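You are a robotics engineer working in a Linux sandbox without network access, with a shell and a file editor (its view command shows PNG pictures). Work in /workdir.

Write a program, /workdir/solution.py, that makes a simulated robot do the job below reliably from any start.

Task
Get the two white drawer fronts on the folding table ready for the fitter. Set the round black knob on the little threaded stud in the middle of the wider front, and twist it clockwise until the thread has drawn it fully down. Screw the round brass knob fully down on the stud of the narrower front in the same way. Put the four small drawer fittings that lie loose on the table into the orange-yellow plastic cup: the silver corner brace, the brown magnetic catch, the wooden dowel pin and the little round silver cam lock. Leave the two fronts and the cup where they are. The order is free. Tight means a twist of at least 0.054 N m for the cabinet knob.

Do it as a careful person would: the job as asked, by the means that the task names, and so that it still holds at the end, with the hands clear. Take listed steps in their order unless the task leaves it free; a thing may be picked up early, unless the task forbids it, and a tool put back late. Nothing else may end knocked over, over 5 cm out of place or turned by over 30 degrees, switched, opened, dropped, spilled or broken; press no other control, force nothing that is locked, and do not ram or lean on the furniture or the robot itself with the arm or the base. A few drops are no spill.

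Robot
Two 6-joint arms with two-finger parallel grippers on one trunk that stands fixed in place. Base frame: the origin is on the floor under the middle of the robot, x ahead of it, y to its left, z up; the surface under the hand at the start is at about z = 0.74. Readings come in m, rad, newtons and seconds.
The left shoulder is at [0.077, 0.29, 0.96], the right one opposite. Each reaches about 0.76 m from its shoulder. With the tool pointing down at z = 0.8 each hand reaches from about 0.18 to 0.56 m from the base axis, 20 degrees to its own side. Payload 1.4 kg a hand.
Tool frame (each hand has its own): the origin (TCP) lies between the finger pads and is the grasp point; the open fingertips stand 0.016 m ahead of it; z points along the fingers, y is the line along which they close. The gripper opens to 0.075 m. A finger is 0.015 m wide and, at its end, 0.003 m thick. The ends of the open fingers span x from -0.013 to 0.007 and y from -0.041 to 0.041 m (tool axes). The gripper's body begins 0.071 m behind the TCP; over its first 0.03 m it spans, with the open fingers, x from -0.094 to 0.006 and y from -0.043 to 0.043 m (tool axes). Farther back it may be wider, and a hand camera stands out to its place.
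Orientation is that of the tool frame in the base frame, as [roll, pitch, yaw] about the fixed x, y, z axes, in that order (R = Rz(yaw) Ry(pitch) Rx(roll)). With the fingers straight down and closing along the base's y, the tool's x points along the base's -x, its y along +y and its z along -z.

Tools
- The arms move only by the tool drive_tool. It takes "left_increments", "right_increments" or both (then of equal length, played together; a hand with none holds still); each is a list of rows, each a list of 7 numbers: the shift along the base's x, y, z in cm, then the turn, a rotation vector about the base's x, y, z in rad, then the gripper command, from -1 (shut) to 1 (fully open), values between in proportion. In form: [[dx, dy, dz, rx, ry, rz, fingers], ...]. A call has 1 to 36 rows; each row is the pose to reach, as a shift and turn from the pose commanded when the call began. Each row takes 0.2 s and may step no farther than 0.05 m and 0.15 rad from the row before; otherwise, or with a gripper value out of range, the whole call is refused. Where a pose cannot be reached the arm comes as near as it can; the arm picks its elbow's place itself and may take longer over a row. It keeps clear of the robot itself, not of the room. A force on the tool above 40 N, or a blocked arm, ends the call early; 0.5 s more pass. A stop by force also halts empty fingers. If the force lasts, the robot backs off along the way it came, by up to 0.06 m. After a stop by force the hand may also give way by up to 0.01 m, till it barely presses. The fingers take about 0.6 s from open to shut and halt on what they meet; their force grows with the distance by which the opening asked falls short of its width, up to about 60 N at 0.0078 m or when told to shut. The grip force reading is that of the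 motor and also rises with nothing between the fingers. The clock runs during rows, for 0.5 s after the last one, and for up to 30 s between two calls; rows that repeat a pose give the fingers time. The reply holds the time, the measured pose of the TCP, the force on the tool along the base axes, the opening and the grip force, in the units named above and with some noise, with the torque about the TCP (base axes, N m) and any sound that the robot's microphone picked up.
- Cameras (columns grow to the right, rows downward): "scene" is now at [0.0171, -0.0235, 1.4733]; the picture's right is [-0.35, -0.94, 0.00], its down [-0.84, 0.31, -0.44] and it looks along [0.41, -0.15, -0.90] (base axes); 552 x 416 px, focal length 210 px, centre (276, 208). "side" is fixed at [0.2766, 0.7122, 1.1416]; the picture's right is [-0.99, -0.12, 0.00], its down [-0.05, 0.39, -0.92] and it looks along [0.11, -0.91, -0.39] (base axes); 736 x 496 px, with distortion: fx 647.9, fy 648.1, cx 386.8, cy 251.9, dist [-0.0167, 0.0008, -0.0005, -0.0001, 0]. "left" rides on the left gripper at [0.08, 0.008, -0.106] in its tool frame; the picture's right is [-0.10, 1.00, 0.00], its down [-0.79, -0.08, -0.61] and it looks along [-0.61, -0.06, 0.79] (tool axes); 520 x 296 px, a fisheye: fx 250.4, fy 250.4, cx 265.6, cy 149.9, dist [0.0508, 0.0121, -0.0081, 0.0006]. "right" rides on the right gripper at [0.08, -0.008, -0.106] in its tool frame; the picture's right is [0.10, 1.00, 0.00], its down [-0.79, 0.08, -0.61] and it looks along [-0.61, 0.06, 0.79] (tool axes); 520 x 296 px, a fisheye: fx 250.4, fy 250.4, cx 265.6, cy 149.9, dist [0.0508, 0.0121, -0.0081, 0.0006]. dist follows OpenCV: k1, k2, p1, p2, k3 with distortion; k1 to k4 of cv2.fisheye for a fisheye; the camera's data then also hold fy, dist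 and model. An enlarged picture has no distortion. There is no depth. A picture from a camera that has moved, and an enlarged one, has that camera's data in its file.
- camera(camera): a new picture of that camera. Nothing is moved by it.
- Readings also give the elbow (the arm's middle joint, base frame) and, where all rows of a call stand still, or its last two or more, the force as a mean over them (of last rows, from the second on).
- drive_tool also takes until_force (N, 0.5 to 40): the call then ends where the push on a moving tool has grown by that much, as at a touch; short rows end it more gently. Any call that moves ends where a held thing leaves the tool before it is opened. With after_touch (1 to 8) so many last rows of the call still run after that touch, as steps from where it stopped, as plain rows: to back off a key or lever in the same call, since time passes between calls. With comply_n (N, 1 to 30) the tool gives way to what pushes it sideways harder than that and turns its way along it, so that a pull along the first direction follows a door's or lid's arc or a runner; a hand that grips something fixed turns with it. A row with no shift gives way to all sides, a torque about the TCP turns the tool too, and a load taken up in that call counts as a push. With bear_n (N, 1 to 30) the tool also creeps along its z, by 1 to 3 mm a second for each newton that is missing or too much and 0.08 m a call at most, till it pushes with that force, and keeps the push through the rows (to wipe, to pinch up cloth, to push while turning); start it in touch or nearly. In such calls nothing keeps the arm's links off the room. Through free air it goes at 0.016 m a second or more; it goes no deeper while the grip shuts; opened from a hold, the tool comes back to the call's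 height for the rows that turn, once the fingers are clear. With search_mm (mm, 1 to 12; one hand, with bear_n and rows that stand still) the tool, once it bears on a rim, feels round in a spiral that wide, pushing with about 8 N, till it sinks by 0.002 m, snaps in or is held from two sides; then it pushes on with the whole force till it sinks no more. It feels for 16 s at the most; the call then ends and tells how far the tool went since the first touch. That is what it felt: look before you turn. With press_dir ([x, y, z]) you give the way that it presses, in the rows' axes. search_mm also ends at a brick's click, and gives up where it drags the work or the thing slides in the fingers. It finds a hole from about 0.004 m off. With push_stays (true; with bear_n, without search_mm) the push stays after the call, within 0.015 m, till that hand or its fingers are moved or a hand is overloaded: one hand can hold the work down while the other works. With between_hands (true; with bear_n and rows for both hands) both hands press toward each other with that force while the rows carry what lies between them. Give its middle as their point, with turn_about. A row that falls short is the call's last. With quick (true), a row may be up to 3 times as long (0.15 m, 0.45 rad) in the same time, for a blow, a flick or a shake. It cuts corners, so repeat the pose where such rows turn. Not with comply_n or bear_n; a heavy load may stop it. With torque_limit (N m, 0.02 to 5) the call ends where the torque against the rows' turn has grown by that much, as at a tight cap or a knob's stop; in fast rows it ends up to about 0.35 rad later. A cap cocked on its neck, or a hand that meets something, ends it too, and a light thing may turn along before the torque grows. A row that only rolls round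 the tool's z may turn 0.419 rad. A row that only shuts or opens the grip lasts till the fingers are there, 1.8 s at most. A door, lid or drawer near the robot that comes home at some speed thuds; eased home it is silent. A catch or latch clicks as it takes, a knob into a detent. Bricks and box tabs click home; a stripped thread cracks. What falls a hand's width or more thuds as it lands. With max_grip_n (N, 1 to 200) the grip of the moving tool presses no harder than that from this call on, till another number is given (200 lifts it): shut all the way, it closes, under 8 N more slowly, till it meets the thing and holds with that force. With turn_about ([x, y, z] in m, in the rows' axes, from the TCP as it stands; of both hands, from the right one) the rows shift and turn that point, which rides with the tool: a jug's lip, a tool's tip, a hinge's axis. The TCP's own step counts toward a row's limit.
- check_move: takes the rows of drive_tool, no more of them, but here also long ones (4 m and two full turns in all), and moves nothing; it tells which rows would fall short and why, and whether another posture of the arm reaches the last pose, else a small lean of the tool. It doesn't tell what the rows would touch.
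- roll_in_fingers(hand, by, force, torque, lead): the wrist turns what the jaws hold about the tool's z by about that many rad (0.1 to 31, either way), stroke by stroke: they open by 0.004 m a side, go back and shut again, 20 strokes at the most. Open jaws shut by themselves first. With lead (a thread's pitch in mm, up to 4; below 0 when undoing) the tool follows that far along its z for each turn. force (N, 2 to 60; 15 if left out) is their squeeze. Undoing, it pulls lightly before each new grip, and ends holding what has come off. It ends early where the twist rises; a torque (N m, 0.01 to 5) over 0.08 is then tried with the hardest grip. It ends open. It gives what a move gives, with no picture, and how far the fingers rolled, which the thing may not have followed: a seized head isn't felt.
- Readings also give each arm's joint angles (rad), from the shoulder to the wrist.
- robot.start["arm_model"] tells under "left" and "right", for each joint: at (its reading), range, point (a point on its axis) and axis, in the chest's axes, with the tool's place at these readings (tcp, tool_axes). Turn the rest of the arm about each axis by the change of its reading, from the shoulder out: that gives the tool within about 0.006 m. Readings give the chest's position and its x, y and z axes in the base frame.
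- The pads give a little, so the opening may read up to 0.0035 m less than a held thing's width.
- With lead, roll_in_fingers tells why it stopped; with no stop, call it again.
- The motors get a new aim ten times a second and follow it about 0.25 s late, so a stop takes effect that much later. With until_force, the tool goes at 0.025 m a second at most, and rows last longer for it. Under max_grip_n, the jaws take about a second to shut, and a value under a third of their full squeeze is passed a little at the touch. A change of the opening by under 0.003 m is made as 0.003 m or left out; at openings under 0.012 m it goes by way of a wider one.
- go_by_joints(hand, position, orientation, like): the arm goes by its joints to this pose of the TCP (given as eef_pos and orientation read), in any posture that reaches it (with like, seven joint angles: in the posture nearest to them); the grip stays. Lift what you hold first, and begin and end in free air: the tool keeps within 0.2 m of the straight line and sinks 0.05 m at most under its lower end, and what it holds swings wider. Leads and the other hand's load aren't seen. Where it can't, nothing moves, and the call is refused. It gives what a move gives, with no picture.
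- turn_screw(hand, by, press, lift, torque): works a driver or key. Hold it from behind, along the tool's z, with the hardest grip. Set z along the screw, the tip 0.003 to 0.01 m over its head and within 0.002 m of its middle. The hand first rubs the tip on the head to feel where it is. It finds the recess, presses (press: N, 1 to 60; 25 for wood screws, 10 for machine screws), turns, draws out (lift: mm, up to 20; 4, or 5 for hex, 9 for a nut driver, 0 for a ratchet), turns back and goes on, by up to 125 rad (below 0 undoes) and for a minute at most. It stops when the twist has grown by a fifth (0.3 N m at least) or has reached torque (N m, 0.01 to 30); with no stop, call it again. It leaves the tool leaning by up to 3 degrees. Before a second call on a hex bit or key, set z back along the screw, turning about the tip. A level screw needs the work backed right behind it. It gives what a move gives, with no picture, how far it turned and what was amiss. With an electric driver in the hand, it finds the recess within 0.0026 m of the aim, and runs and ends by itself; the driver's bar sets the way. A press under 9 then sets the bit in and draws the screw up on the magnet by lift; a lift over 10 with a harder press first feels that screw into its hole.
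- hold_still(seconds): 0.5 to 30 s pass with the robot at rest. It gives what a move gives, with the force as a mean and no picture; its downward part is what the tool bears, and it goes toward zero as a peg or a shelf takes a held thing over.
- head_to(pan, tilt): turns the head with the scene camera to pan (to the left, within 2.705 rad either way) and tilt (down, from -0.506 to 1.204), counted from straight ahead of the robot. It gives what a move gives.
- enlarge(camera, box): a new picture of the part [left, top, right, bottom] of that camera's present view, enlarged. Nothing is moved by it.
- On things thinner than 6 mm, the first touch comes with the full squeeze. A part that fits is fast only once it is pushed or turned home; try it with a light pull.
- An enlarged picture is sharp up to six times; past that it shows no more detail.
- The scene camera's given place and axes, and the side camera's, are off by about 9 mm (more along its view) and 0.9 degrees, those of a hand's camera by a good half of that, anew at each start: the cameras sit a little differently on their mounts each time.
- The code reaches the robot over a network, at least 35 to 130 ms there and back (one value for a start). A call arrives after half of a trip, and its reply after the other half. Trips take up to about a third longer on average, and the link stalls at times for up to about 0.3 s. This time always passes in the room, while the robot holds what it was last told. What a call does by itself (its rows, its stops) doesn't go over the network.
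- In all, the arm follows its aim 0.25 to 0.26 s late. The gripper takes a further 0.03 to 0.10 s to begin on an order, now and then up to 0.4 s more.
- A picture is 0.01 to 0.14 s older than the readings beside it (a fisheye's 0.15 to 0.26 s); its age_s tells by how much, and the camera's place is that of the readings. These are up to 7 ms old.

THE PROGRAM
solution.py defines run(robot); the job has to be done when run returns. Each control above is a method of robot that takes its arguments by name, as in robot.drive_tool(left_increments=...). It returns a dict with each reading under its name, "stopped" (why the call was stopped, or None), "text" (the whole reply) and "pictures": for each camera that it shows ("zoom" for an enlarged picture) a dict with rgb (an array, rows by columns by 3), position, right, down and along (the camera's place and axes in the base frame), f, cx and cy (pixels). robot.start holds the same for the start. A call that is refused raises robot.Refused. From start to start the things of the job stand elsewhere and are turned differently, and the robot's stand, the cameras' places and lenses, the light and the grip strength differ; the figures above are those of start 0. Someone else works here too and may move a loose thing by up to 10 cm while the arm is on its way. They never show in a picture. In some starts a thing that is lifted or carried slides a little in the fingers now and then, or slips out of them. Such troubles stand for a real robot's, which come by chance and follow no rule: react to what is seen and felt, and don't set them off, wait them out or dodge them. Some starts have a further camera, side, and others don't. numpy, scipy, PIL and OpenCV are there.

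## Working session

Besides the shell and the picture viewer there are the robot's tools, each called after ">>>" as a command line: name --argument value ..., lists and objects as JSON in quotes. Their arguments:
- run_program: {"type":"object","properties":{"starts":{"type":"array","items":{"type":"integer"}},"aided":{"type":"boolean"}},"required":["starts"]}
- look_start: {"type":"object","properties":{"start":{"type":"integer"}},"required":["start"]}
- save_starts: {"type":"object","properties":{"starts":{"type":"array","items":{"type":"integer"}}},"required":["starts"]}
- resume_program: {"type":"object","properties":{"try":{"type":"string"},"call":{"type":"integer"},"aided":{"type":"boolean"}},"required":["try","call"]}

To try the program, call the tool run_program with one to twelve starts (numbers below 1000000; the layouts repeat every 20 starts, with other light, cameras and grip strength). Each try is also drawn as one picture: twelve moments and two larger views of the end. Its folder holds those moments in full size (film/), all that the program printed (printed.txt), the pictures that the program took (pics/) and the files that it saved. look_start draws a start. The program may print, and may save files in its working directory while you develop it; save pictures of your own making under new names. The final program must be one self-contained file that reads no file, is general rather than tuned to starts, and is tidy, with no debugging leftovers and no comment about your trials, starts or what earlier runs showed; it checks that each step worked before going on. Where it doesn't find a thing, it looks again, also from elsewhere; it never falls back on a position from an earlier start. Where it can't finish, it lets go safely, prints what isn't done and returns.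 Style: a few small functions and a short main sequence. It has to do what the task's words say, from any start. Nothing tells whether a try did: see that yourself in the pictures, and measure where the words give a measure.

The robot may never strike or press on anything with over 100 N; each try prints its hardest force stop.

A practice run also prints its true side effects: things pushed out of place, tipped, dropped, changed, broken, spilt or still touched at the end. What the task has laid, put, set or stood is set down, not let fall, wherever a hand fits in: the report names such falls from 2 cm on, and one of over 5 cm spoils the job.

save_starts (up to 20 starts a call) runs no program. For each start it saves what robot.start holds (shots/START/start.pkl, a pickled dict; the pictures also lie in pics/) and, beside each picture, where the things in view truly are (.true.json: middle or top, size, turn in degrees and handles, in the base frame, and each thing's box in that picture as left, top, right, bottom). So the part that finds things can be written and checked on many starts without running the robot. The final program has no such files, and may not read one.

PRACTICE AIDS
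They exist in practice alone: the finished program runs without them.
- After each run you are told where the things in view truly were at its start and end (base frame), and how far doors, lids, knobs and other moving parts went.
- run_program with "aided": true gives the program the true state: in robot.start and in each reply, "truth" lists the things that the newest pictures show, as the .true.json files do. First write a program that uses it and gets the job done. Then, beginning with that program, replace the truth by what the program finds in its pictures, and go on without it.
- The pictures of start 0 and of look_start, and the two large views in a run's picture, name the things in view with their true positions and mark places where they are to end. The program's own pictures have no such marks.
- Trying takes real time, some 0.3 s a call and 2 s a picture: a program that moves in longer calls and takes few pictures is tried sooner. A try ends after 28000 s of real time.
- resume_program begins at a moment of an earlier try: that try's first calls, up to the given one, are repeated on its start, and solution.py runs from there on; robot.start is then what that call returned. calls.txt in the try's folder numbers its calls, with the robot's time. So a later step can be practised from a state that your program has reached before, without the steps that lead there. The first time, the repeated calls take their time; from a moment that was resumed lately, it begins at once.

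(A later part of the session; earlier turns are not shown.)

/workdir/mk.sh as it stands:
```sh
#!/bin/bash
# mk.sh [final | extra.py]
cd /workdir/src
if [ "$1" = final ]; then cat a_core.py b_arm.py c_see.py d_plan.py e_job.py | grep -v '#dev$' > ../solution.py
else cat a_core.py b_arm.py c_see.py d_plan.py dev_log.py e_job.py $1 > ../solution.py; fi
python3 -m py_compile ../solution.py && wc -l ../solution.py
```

```bash
cd /workdir; cat src/a_core.py src/d_plan.py src/dev_log.py
```

```text
"""Put four drawer fittings into the cup and screw two knobs onto their drawer fronts."""
import copy
from contextlib import suppress
from dataclasses import dataclass, replace
from functools import lru_cache
from itertools import product

import cv2
import numpy as np
from scipy import ndimage
from scipy.optimize import least_squares
from scipy.spatial.transform import Rotation

TABLE = 0.74
FACE = TABLE + 0.019                       # top of a drawer front
SIZES = {"wide front": (0.28, 0.17, 0.019), "narrow front": (0.28, 0.12, 0.019), "cup": (0.108, 0.108, 0.061),
         "black knob": (0.032, 0.032, 0.029), "brass knob": (0.032, 0.032, 0.029),
         "catch": (0.044, 0.016, 0.013), "dowel": (0.04, 0.0095, 0.01), "cam lock": (0.015, 0.015, 0.012),
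         "brace": (0.04, 0.016, 0.024), "stud": (0.004, 0.004, 0.0085)}
FITTINGS = ("dowel", "cam lock", "catch", "brace")
FRONT_OF = {"black knob": "wide front", "brass knob": "narrow front"}
CUP_FLOOR_RADIUS = 0.037
BEVELS = np.array([0.0018, 0.0018, 0.0003])  # by how much a front's flat face is smaller than the front
UP = np.array([0.0, 0.0, 1.0])
DOWN = np.diag([-1.0, 1.0, -1.0])          # tool axes with the fingers straight down
FULL_OPENING = 0.075
TIP = np.array([0.006, 0.0, 0.016])        # the fingertips' corner on the camera's side (tool frame)
WIDE_BOX = [80, 0, 440, 230]               # parts of a hand camera's view
LOOK_BOX = [156, 0, 376, 200]
NEAR_BOX = [186, 50, 346, 210]


class Trouble(Exception):
    """A step did not work."""


# ---------------------------------------------------------------- geometry

def turn(vector):
    return cv2.Rodrigues(np.array(vector, float))[0]


def turn_vector(matrix):
    return Rotation.from_matrix(matrix).as_rotvec()


def norm(vectors):
    return np.linalg.norm(vectors, axis=-1)


def unit(vectors):
    return vectors / norm(vectors)[..., None]


def at_height(point, z):
    return np.array([point[0], point[1], z])


def twist_about(pivot, point):
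    """Shift and turn at a point for small turns about the base axes through a pivot."""
    return np.vstack([np.cross(np.eye(3), point - pivot).T, np.eye(3)])


class View:
    """An enlarged (pinhole) picture with the pose of its camera."""

    def __init__(self, picture):
        self.rgb = picture["rgb"].astype(np.float32)
        self.free = np.ones(self.rgb.shape[:2], np.uint8)      # not hidden by the hand
        self.f = picture["f"]
        self.centre = np.array([picture["cx"], picture["cy"]]) - 0.5
        self.place = np.array(picture["position"], float)
        self.axes = turn(turn_vector(np.column_stack([picture[k] for k in ("right", "down", "along")])))

    def nudge(self, twist):
        self.place, self.axes = self.place + twist[:3], turn(twist[3:]) @ self.axes

    def pixels(self, points, twist=np.zeros(6)):
        local = (points - self.place - twist[:3]) @ turn(twist[3:]) @ self.axes
        return local[..., :2] / np.maximum(local[..., 2:], 1e-3) * self.f + self.centre

    def on_level(self, pixels, z):
        rays = np.insert((np.asarray(pixels) - self.centre) / self.f, 2, 1.0, axis=-1) @ self.axes.T
        return self.place + rays * (z - self.place[2]) / rays[..., 2:]


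def sample(image, pixels):
    return ndimage.map_coordinates(image, [pixels[..., 1], pixels[..., 0]], order=1, output=np.float32)


def peak_offsets(response, offsets):
    """Where each row of a response peaks, to a fraction of a step, and how high."""
    rows, k = np.arange(len(response)), response[:, 1:-1].argmax(1) + 1
    before, top, after = (response[rows, k + i] for i in (-1, 0, 1))
    fraction = np.clip(0.5 * (before - after) / np.minimum(before - 2 * top + after, -1e-9), -1, 1)
    return offsets[k] + fraction * (offsets[1] - offsets[0]), top


# ---------------------------------------------------------------- the fronts as landmarks

@dataclass
class Thing:
    """Something on the table: the middle of its underside, and the direction of its length."""
    name: str
    place: np.ndarray
    yaw: float = 0.0

    @property
    def size(self):
        return np.array(SIZES[self.name])

    def shifted(self, change):
        return Thing(self.name, self.place + [change[0], change[1], 0], self.yaw + change[2])

    def to_world(self, points):
        return points @ turn(self.yaw * UP).T + self.place

    def overlaps(self, other):
        if other.name == "cup":
            return norm((self.place - other.place)[:2]) < CUP_FLOOR_RADIUS + 0.005
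        return other.distance(self.place + self.size * UP / 2) < 0.004

    def distance(self, points):
        """From points to the thing's box, or to the cup's wall."""
        local = (points - self.place) @ turn(self.yaw * UP)
        if self.name != "cup":
            return norm(np.maximum(abs(local - self.size * UP / 2) - self.size / 2, 0))
        wall = np.array([self.size[0] / 2 - CUP_FLOOR_RADIUS, self.size[2]])
        section = np.stack([norm(local[..., :2]) - CUP_FLOOR_RADIUS, local[..., 2]], -1)
        return norm(section - np.clip(section @ wall / (wall @ wall), 0, 1)[..., None] * wall)


def rim(fronts):
    """Points along the edges of the fronts' faces, and the edges' directions (anticlockwise)."""
    unit_corners = np.array([[-0.5, -0.5, 1], [0.5, -0.5, 1], [0.5, 0.5, 1], [-0.5, 0.5, 1]])
    corners = np.array([front.to_world(unit_corners * (front.size - BEVELS)) for front in fronts])
    sides = (np.roll(corners, -1, 1) - corners).reshape(-1, 1, 3)
    points = corners.reshape(-1, 1, 3) + np.linspace(0.04, 0.96, 40)[:, None] * sides
    return points.reshape(-1, 3), np.repeat(unit(sides[:, 0]), 40, 0)


def white_edges(view, points, directions, reach, twist):
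    """Where the white face ends near these rim points: pixels, outward normals and which were seen."""
    pixels = view.pixels(points, twist)
    along = unit(view.pixels(points + 1e-3 * directions, twist) - pixels)
    normals = np.column_stack([-along[:, 1], along[:, 0]])
    offsets = np.arange(-reach - 3, reach + 3.1, 0.5)
    lines = pixels[:, None] + offsets[:, None] * normals[:, None]
    white = sample(view.rgb.min(2), lines)
    free = ndimage.minimum_filter1d(sample(view.free, lines), 13, axis=1) > 0.99
    drop = -ndimage.gaussian_filter1d(white, 1.6, axis=1, order=1) * free
    shifts, heights = peak_offsets((drop * white / (white.max(1)[:, None] + 1) ** 2)[:, 5:-5], offsets[5:-5])
    return pixels + shifts[:, None] * normals, normals, (heights > 0.012) & free[:, len(offsets) // 2]


def fit_fronts(view, fronts, camera_play, front_play, reach=36):
    """Move the camera and the fronts, each within its play (m, rad), till the edges agree with the picture.

    Gives the camera's twist, its covariance and the fronts as moved."""
    spread = np.concatenate([np.repeat(camera_play, 3), np.tile(np.repeat(front_play, [2, 1]), len(fronts))])
    changes = np.zeros(len(spread))

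    def moved(trial):
        return [front.shifted(change) for front, change in zip(fronts, trial[6:].reshape(-1, 3))]

    def misfit(trial):
        gaps = ((view.pixels(rim(moved(trial))[0], trial[:6]) - edges) * normals).sum(1)
        return np.append(gaps[seen], trial / spread)

    for search in np.geomspace(reach, 3, 6):
        edges, normals, seen = white_edges(view, *rim(moved(changes)), search, changes[:6])
        fit = least_squares(misfit, changes, loss="cauchy", f_scale=max(search / 6, 0.7), x_scale=spread, xtol=1e-4)
        changes = fit.x
    in_sight = (sample(view.free, view.pixels(rim(moved(changes))[0], changes[:6])) > 0.99).sum()
    if (abs(fit.fun[:seen.sum()]) < 1.2).sum() < max(0.65 * in_sight, 20):
        raise Trouble("the front's edges are not where they were")
    return changes[:6], np.linalg.inv(fit.jac.T @ fit.jac + np.diag(spread ** -2.0))[:6, :6], moved(changes)


def fingertip_pixels(view, expected):
    """The two dark fingertips against a white front, near where they are expected."""
    grey, tips = view.rgb.mean(2), []
    across = unit(expected[1] - expected[0])
    ahead = np.array([across[1], -across[0]])
    steps = np.arange(-60, 60, 0.25)
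    for guess in expected:
        grid = guess + steps[:, None, None] * ahead + steps[None, :, None] * across
        patch = sample(grey, np.clip(grid, 0, len(grey) - 1))
        dark, light = np.percentile(patch, [3, 75])
        labels, _ = ndimage.label(patch < (dark + light) / 2)
        if dark > 0.6 * light or not labels[0].any():
            raise Trouble("the fingertips do not stand out")
        finger = labels == np.bincount(labels[0][labels[0] > 0]).argmax()
        end = np.nonzero(finger.any(1))[0].max()
        if not 30 < end < len(steps) - 5 or finger[end - 24].sum() > 120:
            raise Trouble("the fingertips do not stand out")
        tips.append(guess + steps[end] * ahead + steps[finger[end - 24]].mean() * across)
    return np.array(tips)


# ---------------------------------------------------------------- choosing poses

@dataclass
class Grasp:
    """A pose of an arm's TCP at a thing, the thing's width between the fingers and their opening round it."""
    arm: Arm
    tcp: np.ndarray
    axes: np.ndarray
    width: float
    opening: float


@lru_cache
def hand_points(opening):
    """Points on the fingers, the gripper's body and, as the last twelve, the camera (tool frame)."""
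    back, share, outer, side = np.array(list(product(np.linspace(0, 0.087, 13), np.linspace(0, 1, 6),
                                                     (0, 1), (-1, 1)))).T
    width = np.interp(back, [0, 0.05, 0.07, 0.087], [0.015, 0.05, 0.072, 0.1])
    thickness = np.interp(back, [0, 0.028, 0.065], [0.003, 0.008, 0.0235])
    fingers = np.column_stack([0.007 - share * width, side * (opening / 2 + outer * thickness), 0.016 - back])
    body = list(product(np.linspace(-0.094, 0.006, 6), np.linspace(-0.045, 0.045, 7), (-0.073, -0.1)))
    camera = np.array(list(product((-0.016, 0.016), (-0.024, 0, 0.024), (-0.03, 0)))) @ turn([0, -0.66, 0]).T
    return np.vstack([fingers, body, camera + [0.08, 0, -0.106]])


def clearance(points, things):
    """The least distance from points of the hand to the things, or from its camera to the table."""
    return np.min([points[..., -12:, 2].min(-1) - TABLE, *(thing.distance(points).min(-1) for thing in things)], 0)


def cheapest(choices, things, height, outward=0.0):
    """Of these (cost, grasp) pairs, the best one that is in reach from a height above and clear of the things."""
    best, least = None, np.inf
    for cost, grasp in sorted(choices, key=lambda choice: choice[0]):
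        if cost >= least:
            break
        arm = grasp.arm
        tcps = grasp.tcp + outward * unit(at_height(grasp.tcp - arm.foot, 0)) + np.outer([0, height], UP)
        if arm.span(tcps, grasp.axes).max() < LONGEST_SPAN + 0.005:
            descent = grasp.tcp + np.outer([0, 0.02, 0.04], UP)
            room = clearance(descent[:, None] + hand_points(grasp.opening) @ grasp.axes.T, things).min()
            cost += 150 * max(0.009 - room, 0)
            if cost < least and all(arm.angles_for(tcp, grasp.axes, spare=0.5) is not None for tcp in tcps):
                best, least = grasp, cost
    if best is None:
        raise Trouble("out of reach")
    return best


def fitting_grasps(arm, part):
    """(cost, grasp) for the ways to take a fitting, with the fingertips on what it lies on."""
    length, breadth, _ = part.size
    if length == breadth:
        ways = [(abs(swing) / 5, arm.bearing(part.place) + swing, breadth) for swing in np.linspace(-1.6, 1.6, 9)]
    else:
        ways = [(2 * abs(skew), part.yaw + flip + skew, breadth) for flip in (0, np.pi) for skew in (0, -0.25, 0.25)]
        ways += [(0.6, part.yaw + quarter, length) for quarter in (-np.pi / 2, np.pi / 2)]
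    for (cost, yaw, width), lean, roll, room in product(ways, np.radians(np.arange(0, 51, 5)), (0, -0.2, 0.2),
                                                        (0.026, 0.014)):
        target = part.to_world(np.array([-0.012 if part.name == "brace" and width == breadth else 0, 0, 0]))
        axes = turn(yaw * UP) @ turn([roll, 0, 0]) @ turn([0, -lean, 0]) @ DOWN
        tip = [0.006 * np.sin(lean) - 0.007 * np.cos(lean), 0, abs(roll) * (width + room + 0.006) / 2]
        yield (cost + lean + 2 * abs(roll) + 20 * (0.026 - room),
               Grasp(arm, target + turn(yaw * UP) @ tip - axes @ TIP, axes, width, width + room))


def knob_grasps(arm, knob):
    """(cost, grasp) for the ways to take a standing knob by its head, on the tool's axis."""
    for swing, room in product(np.linspace(-1.6, 1.6, 9), (0.028, 0.014)):
        yield (abs(swing) / 3 + 20 * (0.028 - room),
               Grasp(arm, knob.place + KNOB_GRIP * UP, arm.facing(knob.place, swing), knob.size[1], knob.size[1] + room))


def plan_grasp(arms, thing, goal, things):
    """The best grasp of a thing that is to be carried to a goal."""
    grasps, easy_reach = (fitting_grasps, 0.62) if thing.name in FITTINGS else (knob_grasps, 0.44)
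    choices = []
    for arm in arms:
        far = 2 * norm(thing.place - arm.foot) + 10 * max(norm((goal - arm.foot)[:2]) - easy_reach, 0)
        choices += [(cost + far, grasp) for cost, grasp in grasps(arm, thing)]
    others = [other for other in things.values() if other is not thing and other.distance(thing.place) > 1e-4]
    return cheapest(choices, others, HOVER, 0.008)


def plan_release(grasp, held, cup, fronts):
    """The pose that brings the held points (tool frame) low into the cup, clear of its wall."""
    arm, choices = grasp.arm, []
    hand = np.vstack([held, hand_points(grasp.width + RELEASE_ROOM)])
    spots = np.vstack([grid(np.array([0, 0, z]), 0.007, (9, 9)) for z in (0.008, 0.013, 0.019, 0.03)])
    spots = spots[norm(spots[:, :2]) < 0.03]
    for swing, lean in product(np.linspace(-0.9, 0.9, 7), np.radians(np.arange(8, 61, 4))):
        axes = arm.facing(cup.place, swing, lean)
        points = hand @ axes.T
        tcps = cup.place + spots - at_height(points[:len(held)].mean(0), points[:len(held), 2].min())
        near = np.maximum(arm.span(tcps, axes), arm.span(tcps + CUP_ENTRY * UP, axes)) < LONGEST_SPAN
        if near.any():
            tcps, lifts = tcps[near], spots[near, 2]
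            room = clearance(tcps[:, None] + points, [cup, *fronts])
            costs = 300 * np.maximum(0.008 - room, 0) + 20 * lifts + (lifts > 0.02) + 3 * norm(spots[near, :2])
            choices.append((costs.min() + (lean + abs(swing) / 2) / 3,
                            replace(grasp, tcp=tcps[costs.argmin()], axes=axes)))
    return cheapest(choices, [], CUP_ENTRY)


def swing_range(arm, stud):
    """The widest range of swings, from high to low, that the upright hand can go through on a stud."""
    swings = np.linspace(1.8, -1.8, 19)
    free = [arm.angles_for(stud + 0.04 * UP, arm.facing(stud, swing), spare=1) is not None for swing in swings]
    runs, _ = ndimage.label(free)
    lengths = np.bincount(runs, minlength=2)[1:]
    if lengths.max() < 4:
        raise Trouble("the stud is out of reach")
    return swings[runs == lengths.argmax() + 1][[0, -1]]


import pickle, time
np.set_printoptions(suppress=True,linewidth=200,precision=4)
_F=open('dev.txt','w')
def log(*a): print(*a,file=_F,flush=True)
def mm(v): return (np.asarray(v)*1000).round(1)
def dg(v): return np.degrees(v).round(1)
class Spy:
    def __init__(s,r):
        s.r=r; s.start=r.start; s.Refused=r.Refused; s.truth={}; s.n=0; s.note(r.start)
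    def note(s,o):
        s.seen=o.get('truth') or []
        for t in s.seen: s.truth[t['name']]=t
    def __getattr__(s,k):
        def f(**kw):
            o=getattr(s.r,k)(**kw); s.n+=1; s.note(o)
            if o.get('stopped'): log('   #',s.n,k,'STOP',o['stopped'][:110])
            extra={a:b for a,b in o.items() if not a.startswith(('left','right','chest','head')) and a not in('stopped','text','time','truth','pictures','taken') and k!='enlarge' and not a.startswith('stopped')}
            if extra: log('   #',s.n,k,extra)
            return o
        return f
def tell(robot,near,tag=''):
    log(tag,'#',robot.n,[(t['name'][:6],t['centre'],t['yaw'],t['tilt'],t['foot_top_z'][0]) for t in robot.seen if norm(np.array(t['centre'][:2])-near[:2])<0.04])
def state(arm,tag):
    p,R=arm.pose(); log(tag,'#',arm.robot.n,'t',arm.reading['time'],'tcp',mm(p),'z',dg(R[:2,2]),'j6',arm.read('joint angles')[6],'F',arm.read('force'),'T',arm.read('wrist_torque'),'w',arm.read('width'),arm.read('gripper_force'))
TRUE={'deep drawer front':'wide front','small drawer front':'narrow front','parts cup':'cup','magnetic catch':'catch','corner brace':'brace','dowel pin':'dowel','cam lock':'cam lock'}
def true_things(robot):
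    off=np.array(robot.truth['deep drawer front']['centre'])-[0.41,-0.16,0.749]
    P={'wide front':(.41,-.16),'narrow front':(.4,.14),'cup':(.56,-.01),'catch':(.54,-.13),'brace':(.54,-.2),'dowel':(.53,.11),'cam lock':(.53,.18),'black knob':(.27,-.1),'brass knob':(.27,.08)}
    return {n:Thing(n,at_height(np.array(p)+off[:2],TABLE),np.pi/2*('front' in n)) for n,p in P.items()}
DATA=[]
def keep(tag,v,robot,**more):
    DATA.append(dict(tag=tag,png=cv2.imencode('.png',v.rgb.astype(np.uint8))[1],free=cv2.imencode('.png',v.free)[1],f=v.f,centre=v.centre,place=v.place,axes=v.axes,truth=robot.seen,known=dict(robot.truth),meta=getattr(v,'meta',None),**more))
def dump(robot):
    pickle.dump(DATA,open('data.pkl','wb')); pickle.dump({k:v for k,v in robot.start.items() if k!='pictures'},open('start.pkl','wb'))
```

```bash
cd /workdir; cat src/c_see.py; ./mk.sh
```

```text
# ---------------------------------------------------------------- finding things by their outlines

def block(xs, ys, zs):
    return np.array(list(product(xs, ys, zs))) / 1000


def lathe(*profile):
    """Points of a round body from (radius, height) pairs in mm."""
    angles = np.linspace(0, 2 * np.pi, 32, endpoint=False)
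    return np.array([(r * np.cos(a), r * np.sin(a), z) for r, z in profile for a in angles]) / 1000


# Convex pieces, from the lowest to the highest.
SHAPES = {"catch": [block((-22, 22), (-6.5, 6.5), (0, 13))],
          "dowel": [lathe((4.7, -20), (4.7, 20))[:, ::-1] + 0.005 * UP],
          "brace": [block((-20, 20), (-8, 8), (0, 3)), block((-20, -17), (-8, 8), (0, 24))],
          "cam lock": [lathe((7.5, 12)), block((-5, 5), (-0.9, 0.9), (12,))],
          "black knob": [lathe((8, 0), (6, 5)), lathe((11.7, 16.5), (15.5, 18.8), (15.5, 25), (11.7, 27.5))],
          "cup": [lathe((38, 0), (54, 61)), lathe((54, 61))],
          "stud": [lathe((1.9, 0), (1.9, 8.5))]}
SHAPES["brass knob"] = SHAPES["black knob"]
SHAPES.update({name: [block((-0.5, 0.5), (-0.5, 0.5), (1,)) * SIZES[name] * 1000] for name in FRONT_OF.values()})
YAW_STEPS = {"wide front": 6, "narrow front": 6, "catch": 12, "dowel": 12, "brace": 12, "cam lock": 60}
# Ranges of brightness, red over green and green over blue, as logarithms against the surroundings.
TINTS = {"catch": ((-2.0, 0.7), (0.08, 0.6), (-0.05, 0.3)), "dowel": ((-1.2, 1.3), (0.0, 0.3), (0.12, 0.6)),
         "brace": ((-1.7, 2.0), (-0.25, 0.08), (-0.35, 0.1)), "cam lock": ((-1.7, 1.5), (-0.25, 0.08), (-0.35, 0.1)),
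         "black knob": ((-3.5, -0.2), (-0.3, 0.15), (-0.4, 0.15)), "brass knob": ((-2.5, 1.5), (0.0, 0.6), (0.3, 3.0)),
         "cup": ((-2.5, 1.0), (0.2, 1.2), (0.5, 3.0)), "stud": ((-2.0, 0.5), (-0.3, 0.3), (-0.3, 0.3))}
TINTS.update({name: ((0.1, 3.0), (-0.2, 0.2), (-0.25, 0.25)) for name in FRONT_OF.values()})


def close_up(view, point, half, scale):
    """The view turned to face a point, with so many pixels to each side and `scale` m to a pixel."""
    near = copy.copy(view)
    sight = unit(point - view.place)
    right = unit(np.cross(view.axes[:, 1], sight))
    near.axes = np.column_stack([right, np.cross(sight, right), sight])
    near.f, near.centre = norm(point - view.place) / scale, np.array([half, half], float)
    lenses = [np.array([[v.f, 0, v.centre[0]], [0, v.f, v.centre[1]], [0, 0, 1]]) for v in (near, view)]
    warp, size = lenses[0] @ near.axes.T @ view.axes @ np.linalg.inv(lenses[1]), (2 * half + 1,) * 2
    near.rgb = cv2.warpPerspective(view.rgb, warp, size, flags=cv2.INTER_CUBIC, borderMode=cv2.BORDER_REPLICATE)
    near.free = cv2.warpPerspective(view.free, warp, size, flags=cv2.INTER_NEAREST)
    return near


def log_colours(view, blur):
    return cv2.GaussianBlur(np.log(np.maximum(view.rgb, 0) + 10), (0, 0), blur)


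def edge_field(view):
    """Cosine and sine of twice the direction across each edge; short where there is no sharp edge."""
    logs = log_colours(view, 0.8)
    slopes = cv2.Sobel(logs, cv2.CV_32F, 1, 0) + 1j * cv2.Sobel(logs, cv2.CV_32F, 0, 1)
    power = (abs(slopes) ** 2).mean(2)
    field = (slopes ** 2).mean(2) / (power + 6 * np.median(power[view.free > 0]) + 0.012) * view.free
    return np.dstack([field.real, field.imag]).astype(np.float32)


def tints(logs):
    return np.dstack([logs.mean(2), logs[..., 0] - logs[..., 1], logs[..., 1] - logs[..., 2]])


def tint_fits(near, view, name, blur):
    """Where a close-up has a thing's colour, measured against the usual colour of the whole view."""
    usual = np.median(tints(np.log(view.rgb[::16, ::16] + 10))[view.free[::16, ::16] > 0], 0)
    low, high = np.array(TINTS[name]).T + usual
    seen = tints(log_colours(near, blur))
    return ((seen > low) & (seen < high)).all(2) & (near.free > 0)


def outline(view, pieces):
    """Pixels a step apart on the visible outlines of convex pieces, their outward normals and their pieces."""
    rows = np.empty((0, 5))
    for number, piece in enumerate(pieces):
        hull = cv2.convexHull(view.pixels(piece).astype(np.float32))[:, 0].astype(float)
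        sides = np.roll(hull, -1, 0) - hull
        outward = unit(sides[:, ::-1] * [1, -1])
        shown = (((rows[:, None, :2] - hull) * outward).sum(2) > 0.7).any(1)
        ends = np.cumsum(norm(sides))
        steps = np.arange(0, ends[-1] - 1e-6)
        k = np.searchsorted(ends, steps)
        pixels = hull[k] + unit(sides[k]) * (steps - ends[k] + norm(sides[k]))[:, None]
        rows = np.vstack([rows[shown], np.column_stack([pixels, outward[k], np.full(len(k), number)])])
    return rows[:, :2], rows[:, 2:4], rows[:, 4].astype(int)


def stencil(view, thing, half, middle, stretch):
    """The edge field that a thing should give; with a stretch, edges that run on past its ends count against it."""
    pieces = SHAPES[thing.name]
    layers = [(1, pieces), (1, pieces[:1]), (-1, [pieces[0] * [stretch, 1, 1]])]
    pattern = np.zeros((2 * half + 1, 2 * half + 1), complex)
    for sign, layer in layers[:3 if stretch > 1 else 1]:
        pixels, normals, _ = outline(view, [thing.to_world(piece) for piece in layer])
        columns, rows = np.clip(np.rint(pixels - middle).astype(int) + half, 0, 2 * half).T
        np.add.at(pattern, (rows, columns), sign * (normals @ [1, 1j]) ** 2)
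        if layer is pieces:
            length = len(pixels) * (1.1 if stretch > 1 else 1)
    return np.dstack([pattern.real, pattern.imag]).astype(np.float32) / length


def match(view, thing, reach, yaws, stretch=1.0):
    """The best (score, thing) within reach of a thing's place, over these yaws."""
    middle = thing.place + thing.size * UP * 0.6
    scale = max(norm(middle - view.place) / view.f * 0.75, norm(thing.size) / 100)
    span, half = int(reach / scale) + 1, int(norm(thing.size) * 0.62 * stretch / scale) + 3
    near, best = close_up(view, middle, half + span, scale), (0.0, thing)
    if near.free.mean() < 0.1:
        return best
    allowed = tint_fits(near, view, thing.name, 0.002 / scale)[half:-half, half:-half]
    if not allowed.any():
        return best
    field = edge_field(near)
    for yaw in yaws:
        trial = replace(thing, yaw=yaw)
        pattern = stencil(near, trial, half, near.centre, stretch)
        _, score, _, at = cv2.minMaxLoc(cv2.matchTemplate(field, pattern, cv2.TM_CCORR) * allowed)
        if score > best[0]:
            best = score, replace(trial, place=thing.place + near.on_level(np.add(at, half), middle[2]) - middle)
    return best


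def best_view(views, place):
    return min(views, key=lambda view: abs(view.pixels(place) / view.rgb.shape[1::-1] - 0.5).max())


def refine(views, thing, reach, swing):
    """The best (score, thing) close to a thing's place and yaw."""
    stretch = 1.6 if thing.size[0] > 2.4 * thing.size[1] else 1.0
    for share in (1, 0.3):
        yaws = thing.yaw + share * swing * np.linspace(-1, 1, 7 if swing else 1)
        score, thing = match(best_view(views, thing.place), thing, share * reach, yaws, stretch)
    return score, thing


def candidates(views, name, spots, reach, count=1):
    """(score, thing) for the best matches around these spots, best first."""
    step = np.radians(YAW_STEPS.get(name, 0))
    yaws = np.arange(0, np.pi * (2 if name == "brace" else 1), step) if step else [0]
    found = [match(best_view(views, spot), Thing(name, spot), reach, yaws) for spot in spots]
    found.sort(key=lambda pair: -pair[0])
    found = [refine(views, thing, reach / 6, step) for score, thing in found[:count + 2] if score > 0.2]
    return sorted(found, key=lambda pair: -pair[0])[:count]


def grid(middle, step, counts):
    offsets = product(*(np.arange(count) - (count - 1) / 2 for count in counts), [0])
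    return middle + step * np.array(list(offsets))


def spot(view, thing, reach=0.025, least=0.42):
    """The thing as a hand camera sees it, near where it is expected."""
    score, seen = refine([view], thing, reach, np.radians(YAW_STEPS.get(thing.name, 0)))
    log('   spot', thing.name, round(score, 2), mm(seen.place - thing.place)[:2], dg(seen.yaw))  #dev
    if score < least:
        raise Trouble(f"the {thing.name} is not where it was")
    return seen


def resting(view, thing, fronts):
    """The thing as found on the table or, if it is seen over a front, on that front's face."""
    half = thing.size * UP / 2
    raised = view.on_level(view.pixels(thing.place + half), FACE + half[2]) - half
    inside = [abs((raised - front.place) @ turn(front.yaw * UP)) < front.size / 2 - 0.006 for front in fronts]
    return replace(thing, place=raised) if any(within[:2].all() for within in inside) else thing


def fit_round(view, thing, axes, play):
    """Place and axes of a knob or the cup, fitted to its outline within a play (three shifts, two tilts).

    Both show less blue than what lies behind them."""
    shape = SHAPES[thing.name][:1] if thing.name == "cup" else SHAPES[thing.name]
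    pivot = thing.size * UP * 0.8
    middle, play = thing.place + axes @ pivot, np.array(play)
    near = close_up(view, middle, 110, thing.size[0] / 140)

    def posed(change):
        turned = axes @ turn([change[3], change[4], 0])
        return middle + axes @ change[:3] - turned @ pivot, turned

    def pieces(change):
        place, turned = posed(change)
        return [piece @ turned.T + place for piece in shape]

    def misfit(change):
        extents = np.array([(near.pixels(piece) @ normals.T).max(0) for piece in pieces(change)])
        gaps = extents[owners, np.arange(len(owners))] - (pixels * normals).sum(1) - shifts
        return np.append(gaps[seen] / 2, change / play)

    change = np.zeros(5)
    for reach in (14, 8, 5, 3):
        pixels, normals, owners = outline(near, pieces(change))
        offsets = np.arange(-reach - 3, reach + 3.1, 0.5)
        lines = pixels[:, None] + offsets[:, None] * normals[:, None]
        blue = sample(near.rgb[..., 2], lines)
        free = ndimage.minimum_filter1d(sample(near.free, lines), 9, axis=1) > 0.99
        rise = ndimage.gaussian_filter1d(np.sqrt(np.maximum(blue, 0) + 10), 2, axis=1, order=1) * free
        shifts, heights = peak_offsets(rise[:, 5:-5], offsets[5:-5])
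        seen = (heights > 0.04) & free[:, len(offsets) // 2]
        fit = least_squares(misfit, change, loss="cauchy", f_scale=reach / 6, x_scale=play, xtol=1e-4)
        change = fit.x
    share = (abs(fit.fun[:-5]) < 1).sum() / max(free[:, len(offsets) // 2].sum(), 100)
    log('   round', thing.name, mm(change[:3]), dg(change[3:]), round(share, 2))  #dev
    if share < 0.5:
        raise Trouble(f"the {thing.name} does not look as it should")
    return posed(change)


def head_views(robot, pan):
    """The two fronts as the head camera sees them, sharp views of the table round them, and its middle."""
    def enlarged(middle, half):
        middle = np.clip(middle, half, np.array(whole.rgb.shape[1::-1]) - half)
        box = [int(v) for v in (*(middle - half), *(middle + half))]
        return View(robot.enlarge(camera="scene", box=box)["pictures"]["zoom"])

    robot.head_to(pan=pan, tilt=1.05)
    whole = View(robot.start["pictures"]["scene"])
    view = enlarged(whole.centre, np.array([138, 104]))
    middle = view.on_level(view.centre, TABLE)
    fronts = [candidates([view], name, grid(middle, 0.16, (3, 5)), 0.09) for name in FRONT_OF.values()]
    log('fronts', [(round(s, 2), *mm(t.place).tolist(), dg(t.yaw).item()) for f in fronts for s, t in f])  #dev
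    keep('wide', view, robot)  #dev
    if not all(found and found[0][0] > 0.45 for found in fronts):
        raise Trouble("the fronts are not in sight")
    twist, _, fronts = fit_fronts(view, [found[0][1] for found in fronts], (0.007, 0.012), (0.02, 0.05), 8)
    middle = (fronts[0].place + fronts[1].place) / 2 + [0.04, 0, 0]
    centre = (view.pixels(middle) - view.centre) * whole.f / view.f + whole.centre
    tiles = [enlarged(centre + offset, np.array([70, 53])) for offset in product((-57, 57), (-40, 40))]
    for tile in tiles:
        tile.nudge(twist)
        keep('tile', tile, robot)  #dev
    return fronts, tiles, middle


1199 ../solution.py
```

>>> run_program --starts '[0,11,4,16]' --aided true

```text
start 0: the program ran to its end; ended at 1060 s after 611 calls; force stops 0; side effects: none; picture: runs/009_start0/film.png
truly, at the start (base frame, m): deep drawer front middle [0.41, -0.16, 0.749], turned 90.0 degrees; small drawer front middle [0.4, 0.14, 0.749], turned 90.0 degrees; corner brace middle [0.54, -0.2, 0.746], turned 0.0 degrees; parts cup middle [0.56, -0.01, 0.77], turned 0.0 degrees; magnetic catch middle [0.54, -0.13, 0.746], turned 0.0 degrees; dowel pin middle [0.53, 0.11, 0.745], turned 0.0 degrees; cam lock middle [0.53, 0.18, 0.746], turned 0.0 degrees; cabinet knob middle [0.27, 0.08, 0.754], turned 0.0 degrees; cabinet knob middle [0.27, -0.1, 0.754], turned 0.0 degrees
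truly, at the end (base frame, m): deep drawer front middle [0.411, -0.155, 0.749], turned 88.0 degrees; small drawer front middle [0.407, 0.144, 0.749], turned 88.0 degrees; corner brace middle [0.572, 0.003, 0.757], turned 35.0 degrees; parts cup middle [0.56, -0.01, 0.77], turned 0.0 degrees; magnetic catch middle [0.538, -0.13, 0.746], turned -4.0 degrees; dowel pin middle [0.564, -0.007, 0.749], turned -28.0 degrees; cam lock middle [0.564, -0.03, 0.751], turned -43.0 degrees; cabinet knob middle [0.411, -0.155, 0.774], turned -123.0 degrees; cabinet knob middle [0.407, 0.144, 0.774], turned 116.0 degrees; sash brush middle [0.491, -0.7, 0.748], turned 0.0 degrees; claw hammer middle [0.62, -0.416, 0.754], turned 12.0 degrees
truly, parts that move: left nail slides from 0 (shut) to 26 (open) mm: 0 at the start, 0 to 0 on the way, 0 at the end; heat pump remote power button slides from 0 (shut) to 3 (open) mm: -0 at the start, -0 to -0 on the way, -0 at the end; heat pump remote warmer button slides from 0 (shut) to 3 (open) mm: -0 at the start, -0 to -0 on the way, -0 at the end; heat pump remote cooler button slides from 0 (shut) to 3 (open) mm: -0 at the start, -0 to -0 on the way, -0 at the end
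catch: the cup is not where it was
catch: the cup is not where it was
catch: the cup is not where it was
Not done: catch.

start 11: the program ran to its end; ended at 1073 s after 671 calls; force stops 0; side effects: dowel pin was let fall 3 cm into its place; picture: runs/009_start11/film.png
truly, at the start (base frame, m): deep drawer front middle [0.51, -0.11, 0.749], turned 90.0 degrees; small drawer front middle [0.5, 0.19, 0.749], turned 90.0 degrees; corner brace middle [0.64, -0.15, 0.746], turned 0.0 degrees; parts cup middle [0.66, 0.04, 0.77], turned 0.0 degrees; magnetic catch middle [0.64, -0.08, 0.746], turned 0.0 degrees; dowel pin middle [0.63, 0.16, 0.745], turned 0.0 degrees; cam lock middle [0.63, 0.23, 0.746], turned 0.0 degrees; cabinet knob middle [0.37, 0.13, 0.754], turned 0.0 degrees; cabinet knob middle [0.37, -0.05, 0.754], turned 0.0 degrees
truly, at the end (base frame, m): deep drawer front middle [0.505, -0.111, 0.749], turned 87.0 degrees; small drawer front middle [0.495, 0.196, 0.749], turned 87.0 degrees; corner brace middle [0.667, 0.033, 0.752], turned 10.0 degrees; parts cup middle [0.658, 0.04, 0.77], turned -3.0 degrees; magnetic catch middle [0.663, 0.053, 0.752], turned 5.0 degrees; dowel pin middle [0.635, 0.028, 0.749], turned -55.0 degrees; cam lock middle [0.672, 0.02, 0.752], turned -4.0 degrees; cabinet knob middle [0.495, 0.196, 0.774], turned -87.0 degrees
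truly, parts that move: middle nail slides from 0 (shut) to 26 (open) mm: 0 at the start, 0 to 0 on the way, 0 at the end; left nail slides from 0 (shut) to 26 (open) mm: 0 at the start, 0 to 0 on the way, 0 at the end; heat pump remote power button slides from 0 (shut) to 3 (open) mm: -0 at the start, -0 to -0 on the way, -0 at the end; heat pump remote warmer button slides from 0 (shut) to 3 (open) mm: -0 at the start, -0 to -0 on the way, -0 at the end; heat pump remote cooler button slides from 0 (shut) to 3 (open) mm: -0 at the start, -0 to -0 on the way, -0 at the end
survey: the cup is not in sight
survey: the cup is not in sight
Done.

start 4: the program ran to its end; ended at 880 s after 470 calls; force stops 0; side effects: none; picture: runs/009_start4/film.png
truly, at the start (base frame, m): deep drawer front middle [0.46, -0.26, 0.749], turned 90.0 degrees; small drawer front middle [0.45, 0.04, 0.749], turned 90.0 degrees; corner brace middle [0.59, -0.3, 0.746], turned 0.0 degrees; parts cup middle [0.61, -0.11, 0.77], turned 0.0 degrees; magnetic catch middle [0.59, -0.23, 0.746], turned 0.0 degrees; dowel pin middle [0.58, 0.01, 0.745], turned 0.0 degrees; cam lock middle [0.58, 0.08, 0.746], turned 0.0 degrees; cabinet knob middle [0.32, -0.02, 0.754], turned 0.0 degrees; cabinet knob middle [0.32, -0.2, 0.754], turned 0.0 degrees
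truly, at the end (base frame, m): deep drawer front middle [0.46, -0.261, 0.749], turned 88.0 degrees; small drawer front middle [0.448, 0.042, 0.749], turned 87.0 degrees; corner brace middle [0.611, -0.095, 0.752], turned 25.0 degrees; parts cup middle [0.615, -0.11, 0.77], turned 0.0 degrees; magnetic catch middle [0.63, -0.104, 0.757], turned 25.0 degrees; dowel pin middle [0.6, -0.118, 0.749], turned 13.0 degrees; cam lock middle [0.593, -0.121, 0.76], turned -21.0 degrees; cabinet knob middle [0.46, -0.261, 0.774], turned 79.0 degrees
truly, parts that move: middle nail slides from 0 (shut) to 26 (open) mm: 0 at the start, 0 to 0 on the way, 0 at the end; heat pump remote power button slides from 0 (shut) to 3 (open) mm: -0 at the start, -0 to -0 on the way, -0 at the end; heat pump remote warmer button slides from 0 (shut) to 3 (open) mm: -0 at the start, -0 to -0 on the way, -0 at the end; left nail slides from 0 (shut) to 26 (open) mm: 0 at the start, 0 to 0 on the way, 0 at the end; right nail slides from 0 (shut) to 26 (open) mm: 0 at the start, 0 to 0 on the way, 0 at the end
brace: the brace is not where it was
survey: the cup is not in sight
Done.

start 16: the program ran to its end; ended at 360 s after 179 calls; force stops 0; side effects: none; picture: runs/009_start16/film.png
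truly, at the start (base frame, m): deep drawer front middle [0.36, -0.26, 0.749], turned 90.0 degrees; small drawer front middle [0.35, 0.04, 0.749], turned 90.0 degrees; corner brace middle [0.49, -0.3, 0.746], turned 0.0 degrees; parts cup middle [0.51, -0.11, 0.77], turned 0.0 degrees; magnetic catch middle [0.49, -0.23, 0.746], turned 0.0 degrees; dowel pin middle [0.48, 0.01, 0.745], turned 0.0 degrees; cam lock middle [0.48, 0.08, 0.746], turned 0.0 degrees; cabinet knob middle [0.22, -0.02, 0.754], turned 0.0 degrees; cabinet knob middle [0.22, -0.2, 0.754], turned 0.0 degrees
truly, at the end (base frame, m): deep drawer front middle [0.36, -0.26, 0.749], turned 90.0 degrees; small drawer front middle [0.35, 0.04, 0.749], turned 90.0 degrees; corner brace middle [0.49, -0.3, 0.746], turned 0.0 degrees; parts cup middle [0.51, -0.11, 0.77], turned 0.0 degrees; magnetic catch middle [0.487, -0.232, 0.746], turned 3.0 degrees; dowel pin middle [0.48, 0.01, 0.745], turned 0.0 degrees; cam lock middle [0.525, -0.127, 0.75], turned -14.0 degrees; cabinet knob middle [0.22, -0.2, 0.754], turned 0.0 degrees; claw hammer middle [0.57, -0.516, 0.754], turned 12.0 degrees
truly, parts that move: heat pump remote power button slides from 0 (shut) to 3 (open) mm: -0 at the start, -0 to -0 on the way, -0 at the end; heat pump remote warmer button slides from 0 (shut) to 3 (open) mm: -0 at the start, -0 to -0 on the way, -0 at the end; heat pump remote cooler button slides from 0 (shut) to 3 (open) mm: -0 at the start, -0 to -0 on the way, -0 at the end
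dowel: out of reach
catch: the cup is not where it was
brace: the cup is not where it was
Not done: black knob, brass knob, dowel, catch, brace.
```

```bash
cd /workdir; ls runs/009_start0 runs/009_start16; cut -c1-220 runs/009_start16/dev.txt | grep -v learn | head -150
```

```text
runs/009_start0:
calls.txt
data.pkl
dev.txt
film
film.png
pics
printed.txt
solution.py
start.pkl

runs/009_start16:
calls.txt
data.pkl
dev.txt
film
film.png
pics
printed.txt
solution.py
start.pkl
fronts [(0.81, 346.5, -271.9, 740.0, 89.4), (0.94, 337.8, 27.9, 740.0, 89.4)]
  found cup [(0.76, 501.0, -120.0, 740.0, 0.0, False), (0.76, 502.0, -118.0, 740.0, 0.0, False)]
  found black knob [(0.71, 210.0, -207.0, 740.0, 0.0, False), (0.33, 459.0, -234.0, 740.0, 0.0, True), (0.26, 449.0, -309.0, 740.0, 0.0, True)]
  found brass knob [(0.82, 212.0, -27.0, 740.0, 0.0, False), (0.2, 635.0, 36.0, 740.0, 0.0, True), (0.19, 513.0, -164.0, 740.0, 0.0, True)]
  found dowel [(0.99, 473.0, 1.0, 740.0, 0.0, False), (0.63, 471.0, 217.0, 740.0, 94.8, True), (0.43, 499.0, 206.0, 740.0, 6.4, True)]
  found cam lock [(0.86, 474.0, 72.0, 740.0, 0.0, False), (0.32, 454.0, -304.0, 740.0, 98.0, True), (0.31, 580.0, -271.0, 740.0, 74.0, True)]
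  found catch [(0.64, 478.0, -242.0, 740.0, 2.4, False), (0.6, 486.0, -243.0, 740.0, 1.2, False), (0.49, 487.0, 218.0, 740.0, 88.0, True)]
  found brace [(0.74, 480.0, -309.0, 740.0, 1.2, False), (0.5, 415.0, -136.0, 759.0, -2.8, True), (0.37, 369.0, -119.0, 740.0, 181.6, True)]
== dowel 8 62 7.9
  grasp left [470.3   1.  756.8] z [9.9 0. ] y [ 0.  57.3  0. ] 35.5
mount left [0.4 2.7 3.4]
TROUBLE dowel out of reach 28
fronts [(0.81, 346.4, -275.3, 740.0, 89.4), (0.94, 337.8, 27.9, 740.0, 89.4)]
  found cup [(0.73, 500.0, -120.0, 740.0, 0.0, False), (0.72, 502.0, -120.0, 740.0, 0.0, False)]
  found black knob [(0.78, 211.0, -207.0, 740.0, 0.0, False), (0.3, 460.0, -237.0, 740.0, 0.0, True), (0.28, 449.0, -310.0, 740.0, 0.0, True)]
  found brass knob [(0.82, 212.0, -27.0, 740.0, 0.0, False), (0.21, 634.0, 34.0, 740.0, 0.0, True), (0.16, 506.0, -163.0, 740.0, 0.0, True)]
  found dowel [(0.95, 473.0, 0.0, 740.0, 0.0, False), (0.46, 469.0, 256.0, 740.0, 96.0, False), (0.45, 499.0, 205.0, 740.0, 5.2, True)]
  found cam lock [(0.86, 473.0, 71.0, 740.0, 0.0, False), (0.38, 618.0, 41.0, 740.0, 26.0, False), (0.38, 619.0, 41.0, 740.0, 46.0, False)]
  found catch [(0.74, 478.0, -239.0, 740.0, 2.4, False), (0.67, 486.0, -243.0, 740.0, 1.2, False), (0.51, 486.0, 218.0, 740.0, 88.0, True)]
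  found brace [(0.77, 480.0, -310.0, 740.0, 0.0, False), (0.44, 414.0, -138.0, 759.0, 0.0, True), (0.36, 376.0, -119.0, 740.0, 185.2, True)]
== cam lock 37 202 68.3
  grasp left [471.   72.3 756.8] z [ 8.7 -4.8] y [27.8 50.1  0. ] 41.0
   spot cam lock 0.91 [2.4 1.7] 0.0
   spot cam lock 0.9 [0.5 0.2] 0.0
  down 1.0 2.9 # 66 t 137.7 tcp [473.8  73.1 759.7] z [ 8.7 -5. ] j6 -0.037 F [-4.   1.9  2.4] T [ 0.02 -0.13  0.  ] w 0.041 0.1
  touch 2.9 lean 10.0 off [-1.6  2.4 -0.1]
  gripped # 68 t 141.6 tcp [474.3  74.6 759.5] z [ 8.5 -4.7] j6 -0.045 F [-4.3  2.   1.9] T [ 0.04 -0.01 -0.01] w 0.0137 26.7
   spot cup 0.7 [ 8.7 -5.1] 0.0
   round cup [-5.6  4.2  4.1] [0.2 0.2] 0.81
  release lean 40.0 low 8.0 cup [ 503.2 -120.7  744.1] [ 500.4 -120.1  740. ] room 8.1
  in cup [ 2.9 -3.3 80.9] # 73 t 154.0 tcp [ 514.4 -132.7  851.3] z [ 27.7 -26. ] j6 -0.026 F [ 1.7 -1.6  2.6] T [-0.02  0.03 -0.01] w 0.0137 25.3
  in cup [-2.7  1.7 30. ] # 74 t 156.0 tcp [ 508.9 -127.7  800.4] z [ 26.2 -25. ] j6 -0.026 F [-1.2  1.   1.9] T [0.04 0.02 0.03] w 0.0137 25.6
  in cup [-0.3 -0.  -0.3] # 75 t 157.8 tcp [ 511.3 -129.4  770.1] z [ 26.5 -25.1] j6 -0.024 F [-1.9  2.2  1.6] T [ 0.05  0.04 -0.05] w 0.0137 26.5
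   # 77 [('parts ', [0.51, -0.11, 0.77], 0.0, 0, 0.74), ('cam lo', [0.522, -0.123, 0.756], -11.0, 29, 0.745)]
== catch 80 409 164.1
  grasp right [ 477.2 -239.   756. ] z [0. 0.] y [-2.4 57.2  0. ] 42.0
mount right [ 3.1  1.2 -7.6]
   spot catch 0.6 [6.4 0.3] -4.0
   spot catch 0.77 [ 2.5 -1.6] -1.2
  down 1.0 7.4 # 111 t 215.8 tcp [ 487.9 -240.4  763.4] z [0.4 0.1] j6 0.014 F [-5.9 -0.2  3.9] T [ 0.03 -0.07 -0.03] w 0.0422 0.0
  touch 7.4 lean 0.0 off [-5.8 -0.2 -0.2]
  down 1.0 -0.2 # 114 t 220.0 tcp [ 482.1 -241.4  763.2] z [0.2 0.1] j6 0.017 F [5.8 1.1 0.3] T [ 0.    0.   -0.02] w 0.0422 0.4
  down 4.0 -0.3 # 115 t 221.7 tcp [ 484.4 -240.5  763.2] z [ 0.2 -0. ] j6 0.012 F [-2.3 -0.5  1. ] T [ 0.01 -0.04 -0.03] w 0.0422 0.1
  gripped # 117 t 225.7 tcp [ 484.  -238.4  763.2] z [0.2 0.2] j6 0.012 F [3.1 0.4 1.5] T [ 0.06 -0.09 -0.01] w 0.0152 25.9
   spot cup 0.19 [ -4.6 -20.5] 0.0
TROUBLE catch the cup is not where it was 121
  down 1.0 -0.0 # 125 t 242.0 tcp [ 481.9 -241.4  763.4] z [-0.3 -0.1] j6 0.01 F [-5.5 -0.2  3. ] T [ 0.03 -0.13 -0.04] w 0.0152 25.2
  down 4.0 -0.3 # 126 t 243.6 tcp [ 481.7 -240.4  763.2] z [-0.1 -0.1] j6 0.017 F [-0.9 -0.6  3.2] T [ 0.1  -0.15  0.02] w 0.0152 25.5
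fronts [(0.64, 349.0, -273.9, 740.0, 90.0), (0.91, 341.2, 26.7, 740.0, 90.0)]
  found cup [(0.79, 499.0, -121.0, 740.0, 0.0, False), (0.78, 500.0, -122.0, 740.0, 0.0, False), (0.22, 214.0, -30.0, 740.0, 0.0, False)]
  found black knob [(0.75, 209.0, -210.0, 740.0, 0.0, False), (0.34, 454.0, -239.0, 740.0, 0.0, True), (0.26, 449.0, -313.0, 740.0, 0.0, True)]
  found brass knob [(0.82, 210.0, -30.0, 740.0, 0.0, False), (0.22, 558.0, -153.0, 740.0, 0.0, True), (0.21, 558.0, -152.0, 740.0, 0.0, True)]
  found dowel [(0.93, 470.0, -2.0, 740.0, 0.0, False), (0.59, 464.0, -235.0, 740.0, -1.2, False), (0.49, 464.0, 294.0, 740.0, 96.0, False)]
  found cam lock [(0.34, 452.0, -308.0, 740.0, 94.0, True), (0.25, 675.0, -450.0, 740.0, 120.0, False), (0.23, 444.0, -243.0, 740.0, 134.0, True)]
  found catch [(0.71, 482.0, -247.0, 740.0, 1.2, False), (0.64, 475.0, -243.0, 740.0, 4.0, False), (0.39, 486.0, -247.0, 740.0, 3.6, False)]
  found brace [(0.72, 479.0, -312.0, 740.0, 0.0, False), (0.41, 412.0, -139.0, 759.0, -4.0, True), (0.36, 300.0, 160.0, 759.0, 176.0, True)]
== brace 136 667 252.9
  grasp right [ 465.7 -311.8  756. ] z [0. 0.] y [ 0.  57.3  0. ] 42.0
   spot brace 0.81 [ 1.3 -2.4] 0.0
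   spot brace 0.86 [1.2 0.1] -1.2
  down 1.0 4.7 # 163 t 327.0 tcp [ 467.5 -314.3  760.7] z [-0.2 -0.1] j6 -0.087 F [ 0.  -0.3  5.2] T [ 0.06 -0.16 -0.04] w 0.0422 0.0
  touch 4.7 lean 0.0 off [-2.2 -0.2 -0.1]
  gripped # 165 t 331.3 tcp [ 467.6 -314.3  760.6] z [-0.1  0.2] j6 -0.093 F [ 3.2 -0.2  3.2] T [-0.01  0.01  0.03] w 0.0156 25.8
   spot cup 0.22 [-17.3  -7.2] 0.0
TROUBLE brace the cup is not where it was 169
  down 1.0 1.4 # 173 t 348.7 tcp [ 467.1 -314.3  762.1] z [0.3 0.1] j6 -0.084 F [-0.2  0.   1.9] T [ 0.02  0.04 -0.06] w 0.0156 25.7
END ['black knob', 'brass knob', 'dowel', 'catch', 'brace'] 904
```

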